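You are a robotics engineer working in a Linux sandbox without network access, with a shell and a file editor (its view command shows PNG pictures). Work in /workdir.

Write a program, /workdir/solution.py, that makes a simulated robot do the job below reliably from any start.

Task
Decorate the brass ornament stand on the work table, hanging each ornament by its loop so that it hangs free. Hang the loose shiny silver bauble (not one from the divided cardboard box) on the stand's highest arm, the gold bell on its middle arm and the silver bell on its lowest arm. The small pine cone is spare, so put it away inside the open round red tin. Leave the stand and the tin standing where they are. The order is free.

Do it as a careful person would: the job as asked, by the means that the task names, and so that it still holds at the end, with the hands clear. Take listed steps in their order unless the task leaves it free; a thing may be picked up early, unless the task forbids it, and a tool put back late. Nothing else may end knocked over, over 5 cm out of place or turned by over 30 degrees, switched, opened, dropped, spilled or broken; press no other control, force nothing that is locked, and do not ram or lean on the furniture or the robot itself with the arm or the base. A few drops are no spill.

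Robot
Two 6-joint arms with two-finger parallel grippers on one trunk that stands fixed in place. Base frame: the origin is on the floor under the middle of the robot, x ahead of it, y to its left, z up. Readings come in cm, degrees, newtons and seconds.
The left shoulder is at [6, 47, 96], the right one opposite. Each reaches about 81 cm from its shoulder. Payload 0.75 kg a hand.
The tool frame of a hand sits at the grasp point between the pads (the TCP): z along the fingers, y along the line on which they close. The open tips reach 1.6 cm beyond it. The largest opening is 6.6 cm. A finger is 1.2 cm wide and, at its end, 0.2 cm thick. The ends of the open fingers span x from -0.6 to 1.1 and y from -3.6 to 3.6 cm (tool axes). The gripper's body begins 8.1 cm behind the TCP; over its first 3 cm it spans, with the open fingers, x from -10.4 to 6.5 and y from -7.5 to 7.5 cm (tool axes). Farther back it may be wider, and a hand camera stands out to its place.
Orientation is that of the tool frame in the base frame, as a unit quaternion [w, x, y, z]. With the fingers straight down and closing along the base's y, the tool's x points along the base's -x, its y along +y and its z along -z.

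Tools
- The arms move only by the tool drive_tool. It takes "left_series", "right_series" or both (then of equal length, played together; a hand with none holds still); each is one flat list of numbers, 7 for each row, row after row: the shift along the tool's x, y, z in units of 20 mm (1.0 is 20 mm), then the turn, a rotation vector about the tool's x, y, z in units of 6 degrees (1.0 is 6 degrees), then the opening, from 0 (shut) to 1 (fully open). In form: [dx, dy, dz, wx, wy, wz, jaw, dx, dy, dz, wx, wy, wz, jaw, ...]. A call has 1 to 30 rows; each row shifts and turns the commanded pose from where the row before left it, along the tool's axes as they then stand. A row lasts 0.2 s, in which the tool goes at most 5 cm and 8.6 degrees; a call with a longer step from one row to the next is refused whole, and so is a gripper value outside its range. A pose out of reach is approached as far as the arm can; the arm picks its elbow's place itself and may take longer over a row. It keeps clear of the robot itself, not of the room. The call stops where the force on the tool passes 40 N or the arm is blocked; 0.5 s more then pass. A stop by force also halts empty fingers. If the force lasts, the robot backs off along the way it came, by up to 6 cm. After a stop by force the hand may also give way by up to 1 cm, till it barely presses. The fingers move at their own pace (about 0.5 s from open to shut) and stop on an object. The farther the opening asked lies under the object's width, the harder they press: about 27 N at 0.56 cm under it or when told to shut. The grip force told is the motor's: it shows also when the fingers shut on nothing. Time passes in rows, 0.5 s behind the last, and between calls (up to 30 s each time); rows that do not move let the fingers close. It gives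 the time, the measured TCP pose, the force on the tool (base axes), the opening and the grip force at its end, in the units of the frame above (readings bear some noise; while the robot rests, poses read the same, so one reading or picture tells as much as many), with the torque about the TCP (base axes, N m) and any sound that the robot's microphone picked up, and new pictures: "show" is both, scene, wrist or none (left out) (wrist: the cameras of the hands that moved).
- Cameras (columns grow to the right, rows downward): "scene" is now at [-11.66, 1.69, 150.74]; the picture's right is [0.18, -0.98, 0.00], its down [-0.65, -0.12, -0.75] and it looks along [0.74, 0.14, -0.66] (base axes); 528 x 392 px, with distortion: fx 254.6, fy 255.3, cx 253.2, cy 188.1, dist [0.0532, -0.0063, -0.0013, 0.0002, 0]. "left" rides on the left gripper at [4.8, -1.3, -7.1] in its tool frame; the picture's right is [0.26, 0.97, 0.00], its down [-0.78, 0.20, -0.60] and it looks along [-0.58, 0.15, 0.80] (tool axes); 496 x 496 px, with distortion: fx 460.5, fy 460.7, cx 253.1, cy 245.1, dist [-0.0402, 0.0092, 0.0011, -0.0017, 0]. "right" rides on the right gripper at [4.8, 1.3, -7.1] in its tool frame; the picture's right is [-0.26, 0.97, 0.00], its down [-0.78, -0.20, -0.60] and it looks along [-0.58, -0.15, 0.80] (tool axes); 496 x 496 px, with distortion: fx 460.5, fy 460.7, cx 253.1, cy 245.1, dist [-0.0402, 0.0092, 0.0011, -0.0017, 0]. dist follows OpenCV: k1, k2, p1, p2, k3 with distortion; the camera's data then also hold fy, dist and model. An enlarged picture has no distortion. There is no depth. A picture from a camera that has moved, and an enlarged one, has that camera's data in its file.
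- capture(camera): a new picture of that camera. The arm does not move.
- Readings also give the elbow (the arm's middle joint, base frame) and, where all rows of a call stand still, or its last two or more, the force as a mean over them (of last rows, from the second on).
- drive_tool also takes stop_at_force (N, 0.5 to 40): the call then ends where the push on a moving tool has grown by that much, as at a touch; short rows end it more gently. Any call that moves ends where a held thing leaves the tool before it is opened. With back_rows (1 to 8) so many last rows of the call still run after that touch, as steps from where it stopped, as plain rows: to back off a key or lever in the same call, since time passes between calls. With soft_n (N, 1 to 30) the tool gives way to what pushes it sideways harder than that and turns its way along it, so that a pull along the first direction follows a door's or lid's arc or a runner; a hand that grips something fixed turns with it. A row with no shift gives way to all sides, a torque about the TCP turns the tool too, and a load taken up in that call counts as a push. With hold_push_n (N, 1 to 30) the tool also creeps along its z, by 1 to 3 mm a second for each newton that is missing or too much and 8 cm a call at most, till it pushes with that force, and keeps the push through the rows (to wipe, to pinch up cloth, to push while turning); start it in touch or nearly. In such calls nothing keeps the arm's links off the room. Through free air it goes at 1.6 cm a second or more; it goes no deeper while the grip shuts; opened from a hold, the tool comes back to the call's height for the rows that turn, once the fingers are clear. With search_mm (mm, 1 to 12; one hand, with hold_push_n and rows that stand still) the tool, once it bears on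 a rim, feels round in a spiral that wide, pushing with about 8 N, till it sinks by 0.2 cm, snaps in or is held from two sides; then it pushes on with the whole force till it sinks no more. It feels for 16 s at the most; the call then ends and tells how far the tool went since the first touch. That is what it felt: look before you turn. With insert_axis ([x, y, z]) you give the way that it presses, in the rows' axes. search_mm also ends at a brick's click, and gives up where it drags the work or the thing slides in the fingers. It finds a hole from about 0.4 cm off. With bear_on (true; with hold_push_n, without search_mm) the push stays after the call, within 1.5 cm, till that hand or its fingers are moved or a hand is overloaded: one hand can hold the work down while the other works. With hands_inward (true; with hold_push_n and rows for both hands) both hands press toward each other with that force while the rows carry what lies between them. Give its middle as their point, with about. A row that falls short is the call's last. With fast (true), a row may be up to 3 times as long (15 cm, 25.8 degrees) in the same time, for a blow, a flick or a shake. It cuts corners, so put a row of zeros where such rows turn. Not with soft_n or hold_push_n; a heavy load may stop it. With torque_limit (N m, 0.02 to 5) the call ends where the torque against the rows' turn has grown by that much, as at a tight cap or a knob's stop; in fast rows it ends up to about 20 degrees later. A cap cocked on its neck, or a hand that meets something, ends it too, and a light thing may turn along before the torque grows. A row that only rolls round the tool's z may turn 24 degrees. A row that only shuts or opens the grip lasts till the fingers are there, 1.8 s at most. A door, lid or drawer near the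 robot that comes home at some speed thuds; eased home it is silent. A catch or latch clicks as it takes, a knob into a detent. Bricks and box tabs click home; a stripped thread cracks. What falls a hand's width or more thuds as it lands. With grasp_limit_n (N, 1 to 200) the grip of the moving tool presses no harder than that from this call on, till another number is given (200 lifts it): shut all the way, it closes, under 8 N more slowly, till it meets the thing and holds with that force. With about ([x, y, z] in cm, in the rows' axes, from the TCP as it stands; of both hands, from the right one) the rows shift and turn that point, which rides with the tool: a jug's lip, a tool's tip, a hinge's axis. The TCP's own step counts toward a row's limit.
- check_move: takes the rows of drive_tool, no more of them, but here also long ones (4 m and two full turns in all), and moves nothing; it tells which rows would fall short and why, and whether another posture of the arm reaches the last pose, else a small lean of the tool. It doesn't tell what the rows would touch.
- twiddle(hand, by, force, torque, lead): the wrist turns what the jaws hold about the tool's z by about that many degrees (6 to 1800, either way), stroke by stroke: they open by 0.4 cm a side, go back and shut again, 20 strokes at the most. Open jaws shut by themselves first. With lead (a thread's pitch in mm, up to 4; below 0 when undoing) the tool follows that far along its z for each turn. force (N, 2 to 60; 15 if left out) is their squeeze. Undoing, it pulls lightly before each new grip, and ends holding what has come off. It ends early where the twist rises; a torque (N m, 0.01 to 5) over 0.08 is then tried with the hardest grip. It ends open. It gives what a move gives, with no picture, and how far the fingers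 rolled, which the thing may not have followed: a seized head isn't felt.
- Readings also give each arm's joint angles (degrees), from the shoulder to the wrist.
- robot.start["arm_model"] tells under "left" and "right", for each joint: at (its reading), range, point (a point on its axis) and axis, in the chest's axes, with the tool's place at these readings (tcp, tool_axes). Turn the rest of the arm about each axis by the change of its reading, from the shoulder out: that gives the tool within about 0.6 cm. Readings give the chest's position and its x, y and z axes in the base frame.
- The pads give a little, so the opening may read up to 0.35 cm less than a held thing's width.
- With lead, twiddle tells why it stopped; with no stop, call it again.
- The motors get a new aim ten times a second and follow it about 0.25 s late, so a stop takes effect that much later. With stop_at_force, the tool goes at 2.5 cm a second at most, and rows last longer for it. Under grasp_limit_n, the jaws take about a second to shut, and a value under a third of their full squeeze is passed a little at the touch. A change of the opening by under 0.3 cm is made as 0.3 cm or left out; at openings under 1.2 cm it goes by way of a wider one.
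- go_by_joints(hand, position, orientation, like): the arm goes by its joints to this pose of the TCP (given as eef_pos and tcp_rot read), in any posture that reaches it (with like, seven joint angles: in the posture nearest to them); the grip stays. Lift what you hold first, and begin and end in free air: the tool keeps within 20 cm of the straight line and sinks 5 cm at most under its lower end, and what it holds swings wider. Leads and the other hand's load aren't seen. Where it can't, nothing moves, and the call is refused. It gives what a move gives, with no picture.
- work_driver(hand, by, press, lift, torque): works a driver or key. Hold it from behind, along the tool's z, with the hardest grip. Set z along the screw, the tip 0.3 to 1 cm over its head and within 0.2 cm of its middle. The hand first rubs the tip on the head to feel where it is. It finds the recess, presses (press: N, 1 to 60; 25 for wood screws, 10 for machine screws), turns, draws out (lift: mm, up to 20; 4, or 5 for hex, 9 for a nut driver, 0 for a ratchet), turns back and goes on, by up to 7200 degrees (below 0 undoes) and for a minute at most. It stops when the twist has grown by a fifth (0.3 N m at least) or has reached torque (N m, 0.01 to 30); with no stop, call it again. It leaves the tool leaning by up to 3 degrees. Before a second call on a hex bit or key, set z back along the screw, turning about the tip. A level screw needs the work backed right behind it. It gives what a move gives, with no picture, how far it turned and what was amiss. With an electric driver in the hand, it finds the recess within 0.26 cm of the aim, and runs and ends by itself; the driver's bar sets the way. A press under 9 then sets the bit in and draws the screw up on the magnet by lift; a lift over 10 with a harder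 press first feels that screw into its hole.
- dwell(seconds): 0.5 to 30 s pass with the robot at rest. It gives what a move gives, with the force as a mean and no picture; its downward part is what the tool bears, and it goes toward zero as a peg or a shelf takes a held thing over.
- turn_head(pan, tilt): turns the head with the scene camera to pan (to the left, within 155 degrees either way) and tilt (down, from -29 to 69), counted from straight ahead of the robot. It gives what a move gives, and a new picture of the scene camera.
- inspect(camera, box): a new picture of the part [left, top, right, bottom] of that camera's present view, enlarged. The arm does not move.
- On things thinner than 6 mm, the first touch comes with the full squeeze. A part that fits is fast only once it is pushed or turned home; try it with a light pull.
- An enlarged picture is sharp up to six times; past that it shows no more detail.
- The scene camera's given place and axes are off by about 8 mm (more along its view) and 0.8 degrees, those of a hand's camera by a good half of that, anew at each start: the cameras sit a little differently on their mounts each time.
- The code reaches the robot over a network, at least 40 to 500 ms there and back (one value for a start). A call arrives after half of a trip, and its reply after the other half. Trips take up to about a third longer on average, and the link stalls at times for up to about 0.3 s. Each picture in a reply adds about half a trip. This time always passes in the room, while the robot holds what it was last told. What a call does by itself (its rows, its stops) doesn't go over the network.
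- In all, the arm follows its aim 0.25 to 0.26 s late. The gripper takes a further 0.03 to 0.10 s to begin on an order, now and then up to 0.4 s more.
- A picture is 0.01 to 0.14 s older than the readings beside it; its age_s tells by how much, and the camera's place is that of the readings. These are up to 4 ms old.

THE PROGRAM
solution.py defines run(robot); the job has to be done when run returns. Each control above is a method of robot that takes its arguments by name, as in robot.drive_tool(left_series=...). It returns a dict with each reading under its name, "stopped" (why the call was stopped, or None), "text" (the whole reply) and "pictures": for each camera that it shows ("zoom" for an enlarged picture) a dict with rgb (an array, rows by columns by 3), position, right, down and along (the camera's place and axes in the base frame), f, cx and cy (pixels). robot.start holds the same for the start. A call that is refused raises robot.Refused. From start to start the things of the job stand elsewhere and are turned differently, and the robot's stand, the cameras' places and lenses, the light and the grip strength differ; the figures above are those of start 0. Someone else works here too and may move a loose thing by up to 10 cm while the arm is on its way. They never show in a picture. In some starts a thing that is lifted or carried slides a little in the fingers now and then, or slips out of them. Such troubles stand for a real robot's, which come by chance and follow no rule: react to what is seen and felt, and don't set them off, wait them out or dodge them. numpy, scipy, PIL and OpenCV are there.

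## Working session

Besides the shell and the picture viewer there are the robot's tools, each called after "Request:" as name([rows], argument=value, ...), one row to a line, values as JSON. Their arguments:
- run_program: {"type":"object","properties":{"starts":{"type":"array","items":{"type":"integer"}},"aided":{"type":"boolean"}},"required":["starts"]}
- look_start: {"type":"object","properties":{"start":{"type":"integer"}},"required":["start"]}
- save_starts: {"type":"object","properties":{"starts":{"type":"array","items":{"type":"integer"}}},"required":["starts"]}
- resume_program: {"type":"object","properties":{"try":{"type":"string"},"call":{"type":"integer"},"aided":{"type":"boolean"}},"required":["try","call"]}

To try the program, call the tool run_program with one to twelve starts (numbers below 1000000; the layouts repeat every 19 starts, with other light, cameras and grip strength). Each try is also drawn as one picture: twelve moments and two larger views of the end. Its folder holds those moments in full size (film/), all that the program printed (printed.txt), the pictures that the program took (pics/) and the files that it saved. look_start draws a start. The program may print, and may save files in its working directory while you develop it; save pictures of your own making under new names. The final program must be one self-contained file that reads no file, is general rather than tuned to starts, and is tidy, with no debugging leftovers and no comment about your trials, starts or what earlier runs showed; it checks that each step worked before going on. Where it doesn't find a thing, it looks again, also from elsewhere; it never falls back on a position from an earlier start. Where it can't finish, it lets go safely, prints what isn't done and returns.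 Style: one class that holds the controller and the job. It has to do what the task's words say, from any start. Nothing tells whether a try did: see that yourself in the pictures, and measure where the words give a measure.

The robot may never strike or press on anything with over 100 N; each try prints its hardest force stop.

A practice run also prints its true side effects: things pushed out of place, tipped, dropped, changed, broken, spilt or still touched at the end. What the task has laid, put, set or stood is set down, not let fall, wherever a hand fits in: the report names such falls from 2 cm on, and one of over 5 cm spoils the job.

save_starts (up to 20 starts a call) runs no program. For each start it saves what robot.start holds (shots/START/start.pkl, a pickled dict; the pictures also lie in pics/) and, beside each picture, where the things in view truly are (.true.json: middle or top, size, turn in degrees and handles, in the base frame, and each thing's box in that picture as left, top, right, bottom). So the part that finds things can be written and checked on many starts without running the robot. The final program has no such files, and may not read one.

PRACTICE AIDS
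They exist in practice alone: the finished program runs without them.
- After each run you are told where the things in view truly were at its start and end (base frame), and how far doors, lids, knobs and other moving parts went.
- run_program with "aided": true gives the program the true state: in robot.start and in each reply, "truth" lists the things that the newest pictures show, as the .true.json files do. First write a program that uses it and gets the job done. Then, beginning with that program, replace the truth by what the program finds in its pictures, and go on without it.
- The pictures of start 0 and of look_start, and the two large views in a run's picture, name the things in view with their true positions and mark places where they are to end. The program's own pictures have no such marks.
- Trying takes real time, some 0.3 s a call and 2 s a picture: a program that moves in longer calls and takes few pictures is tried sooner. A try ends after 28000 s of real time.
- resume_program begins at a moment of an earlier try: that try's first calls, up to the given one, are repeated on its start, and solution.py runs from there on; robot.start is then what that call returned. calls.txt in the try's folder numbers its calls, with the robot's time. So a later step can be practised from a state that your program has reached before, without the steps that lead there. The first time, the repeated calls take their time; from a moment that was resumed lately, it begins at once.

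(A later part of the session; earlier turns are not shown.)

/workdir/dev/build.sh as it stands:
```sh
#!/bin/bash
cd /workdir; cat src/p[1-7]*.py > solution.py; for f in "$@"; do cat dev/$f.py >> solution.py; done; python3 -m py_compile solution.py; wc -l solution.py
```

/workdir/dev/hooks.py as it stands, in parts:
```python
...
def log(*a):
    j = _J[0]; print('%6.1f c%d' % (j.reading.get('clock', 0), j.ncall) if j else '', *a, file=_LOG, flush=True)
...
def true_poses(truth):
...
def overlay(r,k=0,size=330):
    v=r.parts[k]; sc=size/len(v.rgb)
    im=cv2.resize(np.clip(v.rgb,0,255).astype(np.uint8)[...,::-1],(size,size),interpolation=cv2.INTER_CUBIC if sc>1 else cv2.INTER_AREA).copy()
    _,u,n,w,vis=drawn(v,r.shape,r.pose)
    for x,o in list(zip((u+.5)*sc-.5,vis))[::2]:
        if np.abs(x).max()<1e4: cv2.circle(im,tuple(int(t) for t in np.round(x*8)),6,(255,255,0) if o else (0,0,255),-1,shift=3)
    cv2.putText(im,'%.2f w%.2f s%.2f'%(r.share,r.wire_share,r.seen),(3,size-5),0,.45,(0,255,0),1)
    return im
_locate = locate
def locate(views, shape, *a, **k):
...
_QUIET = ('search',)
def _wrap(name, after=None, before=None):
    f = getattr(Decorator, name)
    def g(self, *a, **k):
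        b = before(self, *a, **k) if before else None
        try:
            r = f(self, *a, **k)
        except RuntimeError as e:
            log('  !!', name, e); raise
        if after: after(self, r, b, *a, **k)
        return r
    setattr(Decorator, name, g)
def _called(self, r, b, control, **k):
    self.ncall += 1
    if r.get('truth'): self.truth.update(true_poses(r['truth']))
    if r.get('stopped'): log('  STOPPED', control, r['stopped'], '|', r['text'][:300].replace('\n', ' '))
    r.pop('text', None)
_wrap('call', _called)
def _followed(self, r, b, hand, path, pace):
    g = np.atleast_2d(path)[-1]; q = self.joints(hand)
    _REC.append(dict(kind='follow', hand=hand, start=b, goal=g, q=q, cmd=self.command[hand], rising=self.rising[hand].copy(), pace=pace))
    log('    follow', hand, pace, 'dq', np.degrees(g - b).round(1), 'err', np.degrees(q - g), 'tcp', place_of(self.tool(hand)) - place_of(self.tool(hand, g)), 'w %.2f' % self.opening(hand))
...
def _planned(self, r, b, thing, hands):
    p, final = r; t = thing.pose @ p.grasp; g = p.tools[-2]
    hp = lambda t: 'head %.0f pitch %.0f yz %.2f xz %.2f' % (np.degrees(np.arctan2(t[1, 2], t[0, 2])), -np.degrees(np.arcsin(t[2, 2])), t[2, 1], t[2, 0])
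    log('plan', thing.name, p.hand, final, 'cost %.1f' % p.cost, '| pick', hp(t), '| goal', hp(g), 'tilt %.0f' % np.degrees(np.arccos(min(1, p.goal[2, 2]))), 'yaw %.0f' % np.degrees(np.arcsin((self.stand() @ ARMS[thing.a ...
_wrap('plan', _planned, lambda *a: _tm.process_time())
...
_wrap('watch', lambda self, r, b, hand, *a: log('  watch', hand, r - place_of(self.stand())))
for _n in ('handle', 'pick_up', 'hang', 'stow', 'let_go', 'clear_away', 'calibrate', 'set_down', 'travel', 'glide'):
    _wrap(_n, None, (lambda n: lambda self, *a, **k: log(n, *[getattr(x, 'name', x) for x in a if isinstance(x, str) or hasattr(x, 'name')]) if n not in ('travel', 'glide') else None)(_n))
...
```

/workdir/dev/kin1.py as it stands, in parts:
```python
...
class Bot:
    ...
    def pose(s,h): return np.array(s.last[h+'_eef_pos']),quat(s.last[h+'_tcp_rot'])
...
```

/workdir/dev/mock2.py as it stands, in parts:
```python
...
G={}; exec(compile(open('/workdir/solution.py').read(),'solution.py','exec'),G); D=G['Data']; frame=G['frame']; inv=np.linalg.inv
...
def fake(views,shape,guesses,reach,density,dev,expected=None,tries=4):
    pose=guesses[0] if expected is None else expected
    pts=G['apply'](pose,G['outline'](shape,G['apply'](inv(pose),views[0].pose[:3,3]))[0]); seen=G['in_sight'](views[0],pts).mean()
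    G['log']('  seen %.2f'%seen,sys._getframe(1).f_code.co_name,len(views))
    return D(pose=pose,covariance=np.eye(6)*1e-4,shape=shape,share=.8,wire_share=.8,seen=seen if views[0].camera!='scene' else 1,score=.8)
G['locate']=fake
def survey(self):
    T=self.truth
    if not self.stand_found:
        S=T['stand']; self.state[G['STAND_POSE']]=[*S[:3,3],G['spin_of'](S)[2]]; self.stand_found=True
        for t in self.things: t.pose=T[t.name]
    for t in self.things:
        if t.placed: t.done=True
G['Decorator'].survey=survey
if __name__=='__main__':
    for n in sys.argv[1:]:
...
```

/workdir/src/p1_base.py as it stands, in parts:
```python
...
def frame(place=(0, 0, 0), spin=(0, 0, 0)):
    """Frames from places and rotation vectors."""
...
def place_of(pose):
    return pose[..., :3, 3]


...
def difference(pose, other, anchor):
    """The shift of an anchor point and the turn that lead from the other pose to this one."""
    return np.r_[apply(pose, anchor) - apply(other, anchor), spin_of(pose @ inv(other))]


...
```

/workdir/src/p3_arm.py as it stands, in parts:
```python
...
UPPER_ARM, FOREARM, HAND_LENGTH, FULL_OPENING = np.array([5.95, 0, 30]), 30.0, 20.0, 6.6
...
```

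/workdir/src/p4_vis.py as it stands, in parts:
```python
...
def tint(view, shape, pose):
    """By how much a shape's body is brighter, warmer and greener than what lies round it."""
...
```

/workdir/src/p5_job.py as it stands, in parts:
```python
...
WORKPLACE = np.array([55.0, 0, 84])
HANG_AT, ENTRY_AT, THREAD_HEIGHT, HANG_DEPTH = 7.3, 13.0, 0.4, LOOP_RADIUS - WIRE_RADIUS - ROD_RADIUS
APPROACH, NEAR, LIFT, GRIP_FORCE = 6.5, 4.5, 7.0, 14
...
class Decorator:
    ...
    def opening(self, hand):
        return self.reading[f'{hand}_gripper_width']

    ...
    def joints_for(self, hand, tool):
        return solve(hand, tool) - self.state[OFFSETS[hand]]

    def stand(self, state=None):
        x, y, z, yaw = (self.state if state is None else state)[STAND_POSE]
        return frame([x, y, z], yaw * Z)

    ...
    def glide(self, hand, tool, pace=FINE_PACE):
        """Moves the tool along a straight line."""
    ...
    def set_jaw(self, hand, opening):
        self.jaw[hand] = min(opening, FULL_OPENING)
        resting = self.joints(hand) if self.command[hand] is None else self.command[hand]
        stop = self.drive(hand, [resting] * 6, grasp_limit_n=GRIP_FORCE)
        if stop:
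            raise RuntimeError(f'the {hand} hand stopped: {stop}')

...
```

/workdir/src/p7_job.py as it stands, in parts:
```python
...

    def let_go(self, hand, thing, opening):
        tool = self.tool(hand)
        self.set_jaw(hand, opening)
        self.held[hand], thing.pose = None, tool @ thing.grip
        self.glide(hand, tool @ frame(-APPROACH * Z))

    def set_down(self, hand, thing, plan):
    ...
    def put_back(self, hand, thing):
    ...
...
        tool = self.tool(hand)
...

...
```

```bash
        costs = (options.costs + norm(sight, axis=1) / 10 + 0.3 * norm(options.joints - self.joints(hand), axis=1)
                 + 8 * np.maximum(0.8 - np.abs(unit(sight) @ plan.goal[:3, 1]), 0) ** 2
                 + 4 * (np.einsum('ijk,ik->ij', rods, unit(sight)) < np.cos(26 * DEGREE)).mean(1))
        hung = [cubes(carried(other.pose, other.shape.solid)) for other in self.ornaments if other.placed]
        for tool, joints in zip(plan.tools[:2], postures):
            marks = apply(tool @ inv(plan.grasp), solid_of(thing.shape)[:, :3])
            costs += 8 * hidden(options.eyes[:, None], marks[None], joined(arm_boxes(plan.hand, joints, 4), *hung)).mean(1)
        for eye in shun:
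            costs += 6 * np.exp(-((options.eyes - eye) ** 2).sum(1) / 150)
        self.travel(hand, options.joints[np.argmin(costs)])
        return options.eyes[np.argmin(costs)]

    def view_of_stand(self, hand):
        """A hand's view, corrected by the stand in it; or None, after a look from the head whether that has moved."""
        view = self.look(hand)
        if self.learn_from_stand(view):
            return view
        self.track_stand(self.zoom(WORKPLACE, 100, 2))
        return None

    def measure_grip(self, hand, thing):
        """Measures how the thing lies in the hand, from the free hand and the head; tells whether the loop was seen."""
        self.check_hold(hand, thing)
        views = [self.view_of_stand(OTHER[hand])]
        if not views[0]:
            return False
        tool, shape = self.tool(hand), thing.shape
        expected = tool @ thing.grip
        if in_sight(self.calibrated(Data(**vars(self.scene)), 'scene'), apply(expected, shape.wires[0])).mean() > 0.4:
            views.append(self.zoom(apply(expected, shape.loop * Z), 28))
        for reach, swings, yaws in (2, range(-30, 31, 10), (-20, 0, 20)), (3, range(-60, 61, 15), range(-80, 81, 20)):
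            swing, yaw = grid(swings, yaws) * DEGREE
            guesses = tool @ about(Y, swing) @ thing.grip @ about(Z, yaw)
            found = locate(views, shape, guesses, reach, shape.density, spread(reach / 2, 8 * reach), expected)
            if found.share > 0.45 and found.wire_share > 0.45:
                thing.grip = inv(tool) @ found.pose
                return True
        return False

    def line_up(self, hand, thing, plan, eyes):
        """Brings the loop before the tip of the arm until a look shows it in line with the rod."""
        for _ in range(9):
            seen = self.measure_grip(hand, thing)
            pose = self.tool(hand) @ thing.grip
            plan = self.redelivery(hand, thing, self.goals(thing), pose)
            error = difference(plan.tools[0] @ thing.grip, pose, thing.shape.loop * Z)
            if seen and norm(error[:3]) < 0.8 and norm(error[3:]) < 10 * DEGREE:
                return plan
            if not seen and len(eyes) > 3:
                raise RuntimeError('the loop cannot be seen')
            if not seen:
                eyes.append(self.watch(OTHER[hand], thing, plan, eyes))
            self.travel(hand, plan.joints[0])
            self.settle(hand, plan.tools[0], 0.3)
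        raise RuntimeError('the loop does not stay in line with the arm')

    def move_loop(self, hand, thing, along, height, pace=FINE_PACE):
        """Shifts the middle of the loop to a place along the thing's arm and above it."""
        tool = self.tool(hand)
        aim = apply(self.stand() @ ARMS[thing.arm], along * X + height * Z)
        self.glide(hand, frame(aim - apply(tool @ thing.grip, thing.shape.loop * Z)) @ tool, pace)

    def hang(self, hand, thing, plan, eye):
        eyes = [eye]
        if not self.view_of_stand(OTHER[hand]):
            plan = self.redelivery(hand, thing, self.goals(thing), plan.goal)
        self.travel(hand, plan.joints[0])
        for _ in range(3):
            plan = self.line_up(hand, thing, plan, eyes)
            entry, threaded = plan.tools[:2]
            self.settle(hand, entry, 0.25)
            thing.placed = True
            self.glide(hand, threaded)
            seen = self.measure_grip(hand, thing)
            along, off = self.crossing(thing, self.tool(hand) @ thing.grip)
            if seen and 4 < along < ROD_LENGTH - 0.5 and off < LOOP_RADIUS:
                self.move_loop(hand, thing, HANG_AT, 0.2 - HANG_DEPTH, 0.5)
                return self.let_go(hand, thing, FULL_OPENING)
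            self.glide(hand, entry)
            thing.placed = False
        raise RuntimeError('the loop does not go onto the arm')

    def stow(self, hand, thing, plan):
        """Sets the thing down in the tin, once two looks from above it agree on where the tin stands."""
        self.travel(hand, plan.joints[0])
        for look in range(6):
            before, deviations = self.tin.pose, resting_deviations(self.tin.pose)
            views = [self.zoom(apply(before, TIN.middle), 44), self.look(hand)]
            found = locate(views[:1], TIN, before[None], 11, TIN.density, deviations)
            moved = self.accept(self.tin, locate(views, TIN, found.pose[None], 0.5, TIN.density, deviations))
            plan = self.redelivery(hand, thing, self.goals(thing), plan.goal)
            self.check_hold(hand, thing)
            if look and norm(moved) < 0.5:
                self.set_down(hand, thing, plan)
                thing.placed = True
                return
            self.travel(hand, plan.joints[1])
        raise RuntimeError('the tin does not stand still')

    def handle(self, thing):
        plan, final = self.plan(thing, OTHER)
        hand = plan.hand
        eye = self.watch(OTHER[hand], thing, plan) if final and thing.arm else None
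        self.go_and_see(hand, thing, self.joints_for(hand, thing.pose @ plan.grasp @ frame(-APPROACH * Z)))
        plan, final = self.plan(thing, [hand])
        if final and thing.arm and eye is None:
            eye = self.watch(OTHER[hand], thing, plan)
        self.pick_up(hand, thing, plan.grasp)
        plan = self.redelivery(hand, thing, plan.goals, plan.goal)
        if not final:
            self.travel(hand, plan.joints[0])
            self.set_down(hand, thing, plan)
        elif thing.arm:
            self.hang(hand, thing, plan, eye)
        else:
            self.stow(hand, thing, plan)

    # ------------------------------------------------------------ the whole job

    def clear_hand(self, hand):
        """Puts back what a hand still holds, opens it and parks its arm."""
        thing = self.held[hand]
        if thing and self.opening(hand) < 1:
            self.held[hand] = None
            self.set_jaw(hand, FULL_OPENING)
            if thing.placed:
                self.let_go(hand, thing, FULL_OPENING)
        elif thing:
            if thing.placed:
                self.move_loop(hand, thing, ENTRY_AT, THREAD_HEIGHT)
                thing.placed = False
            self.put_back(hand, thing)
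        self.park(hand)
        if self.jaw[hand] < FULL_OPENING:
            self.set_jaw(hand, FULL_OPENING)

    def attempt(self, name, step, *arguments):
        try:
            step(*arguments)
        except RuntimeError as trouble:
            print(f'{name}: {trouble}')
            return False
        return True

    def clear_away(self):
        """Clears both hands; each gets three tries, since the other one may be in its way."""
        for _ in range(3):
            if all([self.attempt(f'{hand} hand', self.clear_hand, hand) for hand in OTHER]):
                return
        raise RuntimeError('the hands cannot be cleared')

    def work(self):
        for hand in OTHER:
            self.jump(hand, PARKED)
        self.examine(self.find_stand(), self.things)
        self.homes = [self.spot_under(thing.shape, thing.pose) for thing in self.things if thing.pose is not None]
        for hand in OTHER:
            if not self.attempt('calibration', self.calibrate, hand):
                self.clear_away()
                self.calibrate(hand)
        for _ in range(4 * MOST_TRIES):
            waiting = [thing for thing in self.ornaments if not thing.done and thing.tries < MOST_TRIES]
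            checked = waiting or [thing for thing in self.ornaments if thing.done]
            if not self.attempt('survey', self.survey, [self.tin] + checked):
                self.clear_away()
            ready = [thing for thing in checked if not thing.placed and thing.pose is not None]
            if ready:
                thing = min(ready, key=lambda each: each.tries)
                thing.tries += 1
                self.attempt(thing.name, self.handle, thing)
                self.clear_away()
            elif not waiting and all(thing.done or thing.tries >= MOST_TRIES for thing in checked):
                return


def run(robot):
    job = Decorator(robot)
    job.attempt('stopped', job.work)
    for thing in job.ornaments:
        if not thing.done:
            print(f'Not done: the {thing.name} is not seen', f'on the {thing.arm} arm.' if thing.arm else 'in the tin.')
E
python3 - <<'E'
s=open('/workdir/src/p3_arm.py').read()
s=s.replace("PARKED = np.radians([-25, -25, 85, 0, 95, 0])","EASY, PARKED = np.radians([[-170, -98, 45, -168, 18, -168], [-25, -25, 85, 0, 95, 0]])")
open('/workdir/src/p3_arm.py','w').write(s)
E
```

```text
[-1.53  0.63 -0.45] 0.7860264306093948 [ 0.25 -0.05 -0.01]
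[-1.44  0.52 -0.46] 0.7929750600412013 [ 0.6  -0.02 -0.18]
[-1.47  0.59 -0.47] 0.7653322337636157 [ 0.14 -0.06  0.17]
[-1.43  0.56 -0.45] 0.7583991387182728 [ 0.07 -0.01  0.3 ]
```

```bash
cd /workdir && python3 - <<'E'
def sub(path, old, new):
    s=open(path).read(); assert s.count(old)==1, (path, old); open(path,'w').write(s.replace(old,new))
sub('src/p5_job.py','7.3, 13.0, 0.4','7.3, 13.5, 0.4')
sub('src/p7_job.py','''        if thing and self.opening(hand) < 1:
            self.held[hand] = None
            self.set_jaw(hand, FULL_OPENING)
            if thing.placed:
                self.let_go(hand, thing, FULL_OPENING)
        elif thing:
            if thing.placed:
                self.move_loop(hand, thing, ENTRY_AT, THREAD_HEIGHT)
                thing.placed = False
            self.put_back(hand, thing)
''','''        if thing and self.opening(hand) > 1:
            if thing.placed:
                self.move_loop(hand, thing, ENTRY_AT, THREAD_HEIGHT)
                thing.placed = False
            self.put_back(hand, thing)
        elif thing:
            self.let_go(hand, thing, FULL_OPENING, thing.placed)
            thing.pose = thing.pose if thing.placed else None
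''')
sub('src/p7_job.py','''    def let_go(self, hand, thing, opening):
        tool = self.tool(hand)
        self.set_jaw(hand, opening)
        self.held[hand], thing.pose = None, tool @ thing.grip
        self.glide(hand, tool @ frame(-APPROACH * Z))
''','''    def let_go(self, hand, thing, opening, retreat=True):
        tool = self.tool(hand)
        self.set_jaw(hand, opening)
        self.held[hand], thing.pose = None, tool @ thing.grip
        if retreat:
            self.glide(hand, tool @ frame(-APPROACH * Z))
''')
s=open('dev/hooks.py').read()
a=s.index('_locate = locate'); b=s.index('def _wrap(')
s=s[:a]+'''import sys as _sys
def _note(r, who, views, shape, extra=''):
    _N[0] += 1
    if r is not None and who != 'learn_from_fingers':
        for i in range(len(r.parts)):
            im = overlay(r, i); cv2.putText(im, '%d %s c%d' % (_N[0], who, _J[0].ncall), (3, 14), 0, .45, (0, 255, 0), 1); cv2.imwrite('o%03d_%d_%s.jpg' % (_N[0], i, who), im)
    name = [n for n in ('STAND','BELL','BAUBLE','CONE','TIN') if globals()[n] is shape]
    log('  locate', _N[0], who, *name, 'NONE' if r is None else 'share %.2f wire %.2f seen %.2f n %d' % (r.share, r.wire_share, r.seen, len(views)), extra)
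    if who != 'learn_from_fingers':
        for v in views:
            if not hasattr(v, 'png'): v.png = cv2.imencode('.png', v.rgb)[1]
        _REC.append(dict(kind='locate', n=_N[0], who=who, views=[Data(**dict(vars(v), rgb=v.png)) for v in views], shape=name, pose=None if r is None else r.pose, truth=dict(_J[0].truth), stand=_J[0].stand(), args=_A[0]))
_A = [None]
_locate, _locate_resting, _search = locate, locate_resting, search
def locate(views, shape, *a, **k):
    who = _sys._getframe(1).f_code.co_name
    r = _locate(views, shape, *a, **k)
    if who not in ('locate_resting', '<listcomp>') and _J[0]:
        e = a[4] if len(a) > 4 else a[0][0]; _A[0] = a
        _note(r, who, views, shape, 'd %s' % (difference(r.pose, e, shape.middle) * [1, 1, 1, 57.3, 57.3, 57.3]).round(1))
    return r
def locate_resting(view, shape, *a):
    who = _sys._getframe(1).f_code.co_name
    r = _locate_resting(view, shape, *a); _A[0] = a
    if who != 'search': _note(r, who, [view], shape, 'at %s axis %s' % (place_of(r.pose), r.pose[:3, 2]))
    return r
def search(view, shape, spots, guesses, plausible):
    r = _search(view, shape, spots, guesses, plausible); _A[0] = None
    _note(r, 'search', [view], shape, '%s spots %d' % (view.camera, len(spots)) + ('' if r is None else ' at %s axis %s tint %s' % (place_of(r.pose), r.pose[:3, 2], tint(view, shape, r.pose))))
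    return r
'''+s[b:]
s=s.replace("def _followed(self, r, b, hand, path, pace):","def _followed(self, r, b, hand, path, pace, *a):")
s=s.replace("'q', np.degrees(self.joints_for(p.hand, t)).round()","'hold', place_of(p.grasp).round(1), 'q', np.degrees(self.joints_for(p.hand, t)).round()")
s=s.replace("for _n in ('handle', 'pick_up', 'hang', 'stow', 'let_go', 'clear_away', 'calibrate', 'set_down', 'travel', 'glide'):","_wrap('survey', lambda self, r, b, things: log('surveyed', [(t.name, 'done' if t.done else 'placed' if t.placed else None if t.pose is None else 'err %.1f' % norm(place_of(self.stand() @ inv(self.truth['stand']) @ self.truth[t.name]) - place_of(t.pose)) if t.name in self.truth and 'stand' in self.truth else 'seen') for t in things]))\nfor _n in ('handle', 'pick_up', 'hang', 'stow', 'let_go', 'put_back', 'calibrate', 'set_down', 'travel', 'glide'):")
s=s.replace("if r.get('truth'): self.truth.update(true_poses(r['truth']))","""if r.get('truth'):
        for n, P in true_poses(r['truth']).items():
            if n in self.truth and norm(place_of(P) - place_of(self.truth[n])) > 0.7 and not any(t and t.name == n for t in self.held.values()): log('  TRUTH', n, place_of(self.truth[n]).round(1), '->', place_of(P).round(1), P[:3, 2])
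            self.truth[n] = P""")
open('dev/hooks.py','w').write(s)
s=open('dev/mock2.py').read()
a=s.index('def survey(self):'); b=s.index("if __name__")
s=s[:a]+'''G['locate_resting']=lambda view,shape,spot,*a: fake([view],shape,[min((t.pose for t in G['_J'][0].things if t.pose is not None),key=lambda p:np.linalg.norm(G['apply'](p,shape.middle)[:2]-spot[:2]))],0,0,0)
def find_stand(self):
    T=self.truth; S=T['stand']; self.state[G['STAND_POSE']]=[*S[:3,3],G['spin_of'](S)[2]]; self.stand_found=True
    for t in self.things: t.pose=T[t.name]
    exec(os.environ.get('SETUP',''),G,dict(j=self))
def survey(self,things):
    for t in self.things:
        if t.placed: t.done=True
Dc=G['Decorator']; Dc.survey=survey; Dc.find_stand=find_stand; Dc.examine=lambda *a:[]; Dc.track_stand=lambda *a:True
'''+s[b:]
open('dev/mock2.py','w').write(s)
E
dev/build.sh hooks && timeout 550 python3 dev/mock2.py 0 1 2 3 4 5 6 7 8 9 10 11 12 13 14 15 16 17 18; grep -E "=====|^ *[0-9.]+ c[0-9]+ plan|!!|Error" /tmp/mock/log.txt | awk '/plan/{n++; if(n%2==1) next} {print}' | cut -c13-215 | head -42
```

```text
1477 solution.py
pine cone: no grasp leads to its place
pine cone: no grasp leads to its place
pine cone: no grasp leads to its place
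pine cone: no grasp leads to its place
pine cone: no grasp leads to its place
pine cone: no grasp leads to its place
pine cone: no grasp leads to its place
Not done: the pine cone is not seen in the tin.
mock 0 calls 94 pics 29 sim s 239 cpu 152.9 ['pine cone']
mock 1 calls 130 pics 39 sim s 329 cpu 41.5 []
mock 2 calls 127 pics 39 sim s 319 cpu 44.5 []
pine cone: no grasp leads to its place
pine cone: no grasp leads to its place
pine cone: no grasp leads to its place
pine cone: no grasp leads to its place
pine cone: no grasp leads to its place
pine cone: no grasp leads to its place
pine cone: no grasp leads to its place
Not done: the pine cone is not seen in the tin.
mock 3 calls 90 pics 29 sim s 234 cpu 160.9 ['pine cone']
mock 4 calls 125 pics 39 sim s 321 cpu 61.6 []
mock 5 calls 127 pics 39 sim s 312 cpu 57.9 []

lan gold bell left True cost 4.0 | pick head -84 pitch 38 yz 0.00 xz -0.79 | goal head -66 pitch 38 yz 0.00 xz -0.79 tilt 0 yaw 10 hold [-0.4  0.3  3. ] q [  18.   54.   73.   67.   51. -110.] [ 32.  37.
lan silver bauble left True cost 7.7 | pick head 5 pitch 48 yz -0.07 xz -0.67 | goal head -72 pitch -41 yz 0.60 xz -0.45 tilt 10 yaw 10 hold [-0.   0.3 -0.1] q [ 30.  59.  55. -41.  37.  69.] [ 37.  49. 
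lan silver bell right True cost 12.6 | pick head -33 pitch 30 yz 0.00 xz -0.87 | goal head -15 pitch 22 yz 0.11 xz -0.92 tilt 10 yaw 39 hold [0.  0.  3.6] q [ 70.  58.  66. -58.  83. 126.] [ 64.  49.  67
 !! handle no grasp leads to its place
 !! plan no grasp leads to its place
 !! handle no grasp leads to its place
 !! handle no grasp leads to its place
 !! plan no grasp leads to its place
 !! handle no grasp leads to its place
 !! handle no grasp leads to its place
 !! plan no grasp leads to its place
 !! handle no grasp leads to its place
 !! handle no grasp leads to its place
==== 1
lan gold bell left True cost 12.5 | pick head -42 pitch 38 yz 0.00 xz -0.79 | goal head -54 pitch 33 yz -0.15 xz -0.83 tilt 10 yaw 39 hold [-0.5 -0.1  3. ] q [ 19.  60.  60.  59.  21. -72.] [ 25.  39.  6
lan silver bauble left True cost 11.6 | pick head 2 pitch 40 yz -0.03 xz -0.76 | goal head -82 pitch -42 yz 0.67 xz -0.31 tilt 10 yaw 10 hold [ 0.   0.3 -0.1] q [ 21.  65.  47. -41.  27.  56.] [ 24.  56.
lan silver bell left True cost 3.5 | pick head 3 pitch 30 yz 0.00 xz -0.87 | goal head -2 pitch 30 yz 0.00 xz -0.87 tilt 0 yaw 20 hold [0.  0.  3.6] q [ 64.  57.  70. -76.  56. 116.] [ 55.  45.  68. -70.
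lan pine cone right False cost 13.9 | pick head 20 pitch 40 yz 0.00 xz -0.77 | goal head 15 pitch 40 yz 0.00 xz -0.77 tilt 0  hold [0.1 0.2 3. ] q [  50.   42.   96. -100.   23.  121.] [ 44.  51.  76. -7
plan pine cone right True cost 12.5 | pick head 63 pitch 50 yz -0.00 xz -0.64 | goal head 28 pitch 50 yz 0.00 xz -0.64 tilt 0  hold [ 0.1 -0.2  4.6] q [ 32.  50.  69.  40.  32. -60.] [26. 60. 48.  2. 33.
===== 2
lan gold bell left True cost 5.8 | pick head -69 pitch 38 yz 0.00 xz -0.79 | goal head -69 pitch 31 yz -0.12 xz -0.85 tilt 10 yaw 20 hold [-0.5  0.2  3. ] q [ 14.  60.  59.  64.  46. -96.] [ 21.  45.  57
lan silver bauble left True cost 11.5 | pick head 2 pitch 40 yz -0.03 xz -0.76 | goal head -82 pitch -42 yz 0.67 xz -0.31 tilt 10 yaw 10 hold [ 0.   0.3 -0.1] q [ 21.  65.  47. -41.  27.  56.] [ 24.  56.
lan silver bell left True cost 6.3 | pick head -26 pitch 30 yz 0.00 xz -0.87 | goal head -16 pitch 30 yz 0.00 xz -0.87 tilt 0 yaw -30 hold [0.5 0.2 3.1] q [  57.   53.   80. -107.   28.  125.] [ 51.  41.
lan pine cone right False cost 8.8 | pick head -33 pitch 60 yz 0.00 xz -0.50 | goal head -33 pitch 60 yz 0.00 xz -0.50 tilt 0  hold [-0.3 -0.1  2.9] q [ 55.  47.  74. -34.  62. 105.] [ 47.  55.  58. -33.
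plan pine cone right True cost 7.1 | pick head 99 pitch 70 yz -0.00 xz -0.34 | goal head 84 pitch 70 yz 0.00 xz -0.34 tilt 0  hold [-0.   0.   4.6] q [ 31.  51.  59.  21.  64. -76.] [ 21.  47.  67.  21. 
===== 3
lan gold bell left True cost 4.5 | pick head -81 pitch 38 yz 0.00 xz -0.79 | goal head -76 pitch 38 yz 0.00 xz -0.79 tilt 0 yaw 20 hold [ 0.  -0.   3.6] q [  21.   55.   69.   66.   48. -104.] [ 30.  40.
lan silver bauble left True cost 7.7 | pick head 5 pitch 48 yz -0.07 xz -0.67 | goal head -72 pitch -41 yz 0.60 xz -0.45 tilt 10 yaw 10 hold [-0.   0.3 -0.1] q [ 30.  59.  55. -41.  37.  69.] [ 37.  49. 
lan silver bell right True cost 3.0 | pick head -32 pitch 30 yz 0.00 xz -0.87 | goal head 4 pitch 30 yz 0.00 xz -0.87 tilt 0 yaw 10 hold [-0.  -0.   3.6] q [ 69.  55.  74. -60.  79. 129.] [ 61.  36.  86.
 !! plan no grasp leads to its place
 !! handle no grasp leads to its place
 !! handle no grasp leads to its place
 !! plan no grasp leads to its place
 !! handle no grasp leads to its place
 !! handle no grasp leads to its place
 !! plan no grasp leads to its place
 !! handle no grasp leads to its place
 !! handle no grasp leads to its place
 !! plan no grasp leads to its place
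 !! handle no grasp leads to its place
==== 4
```

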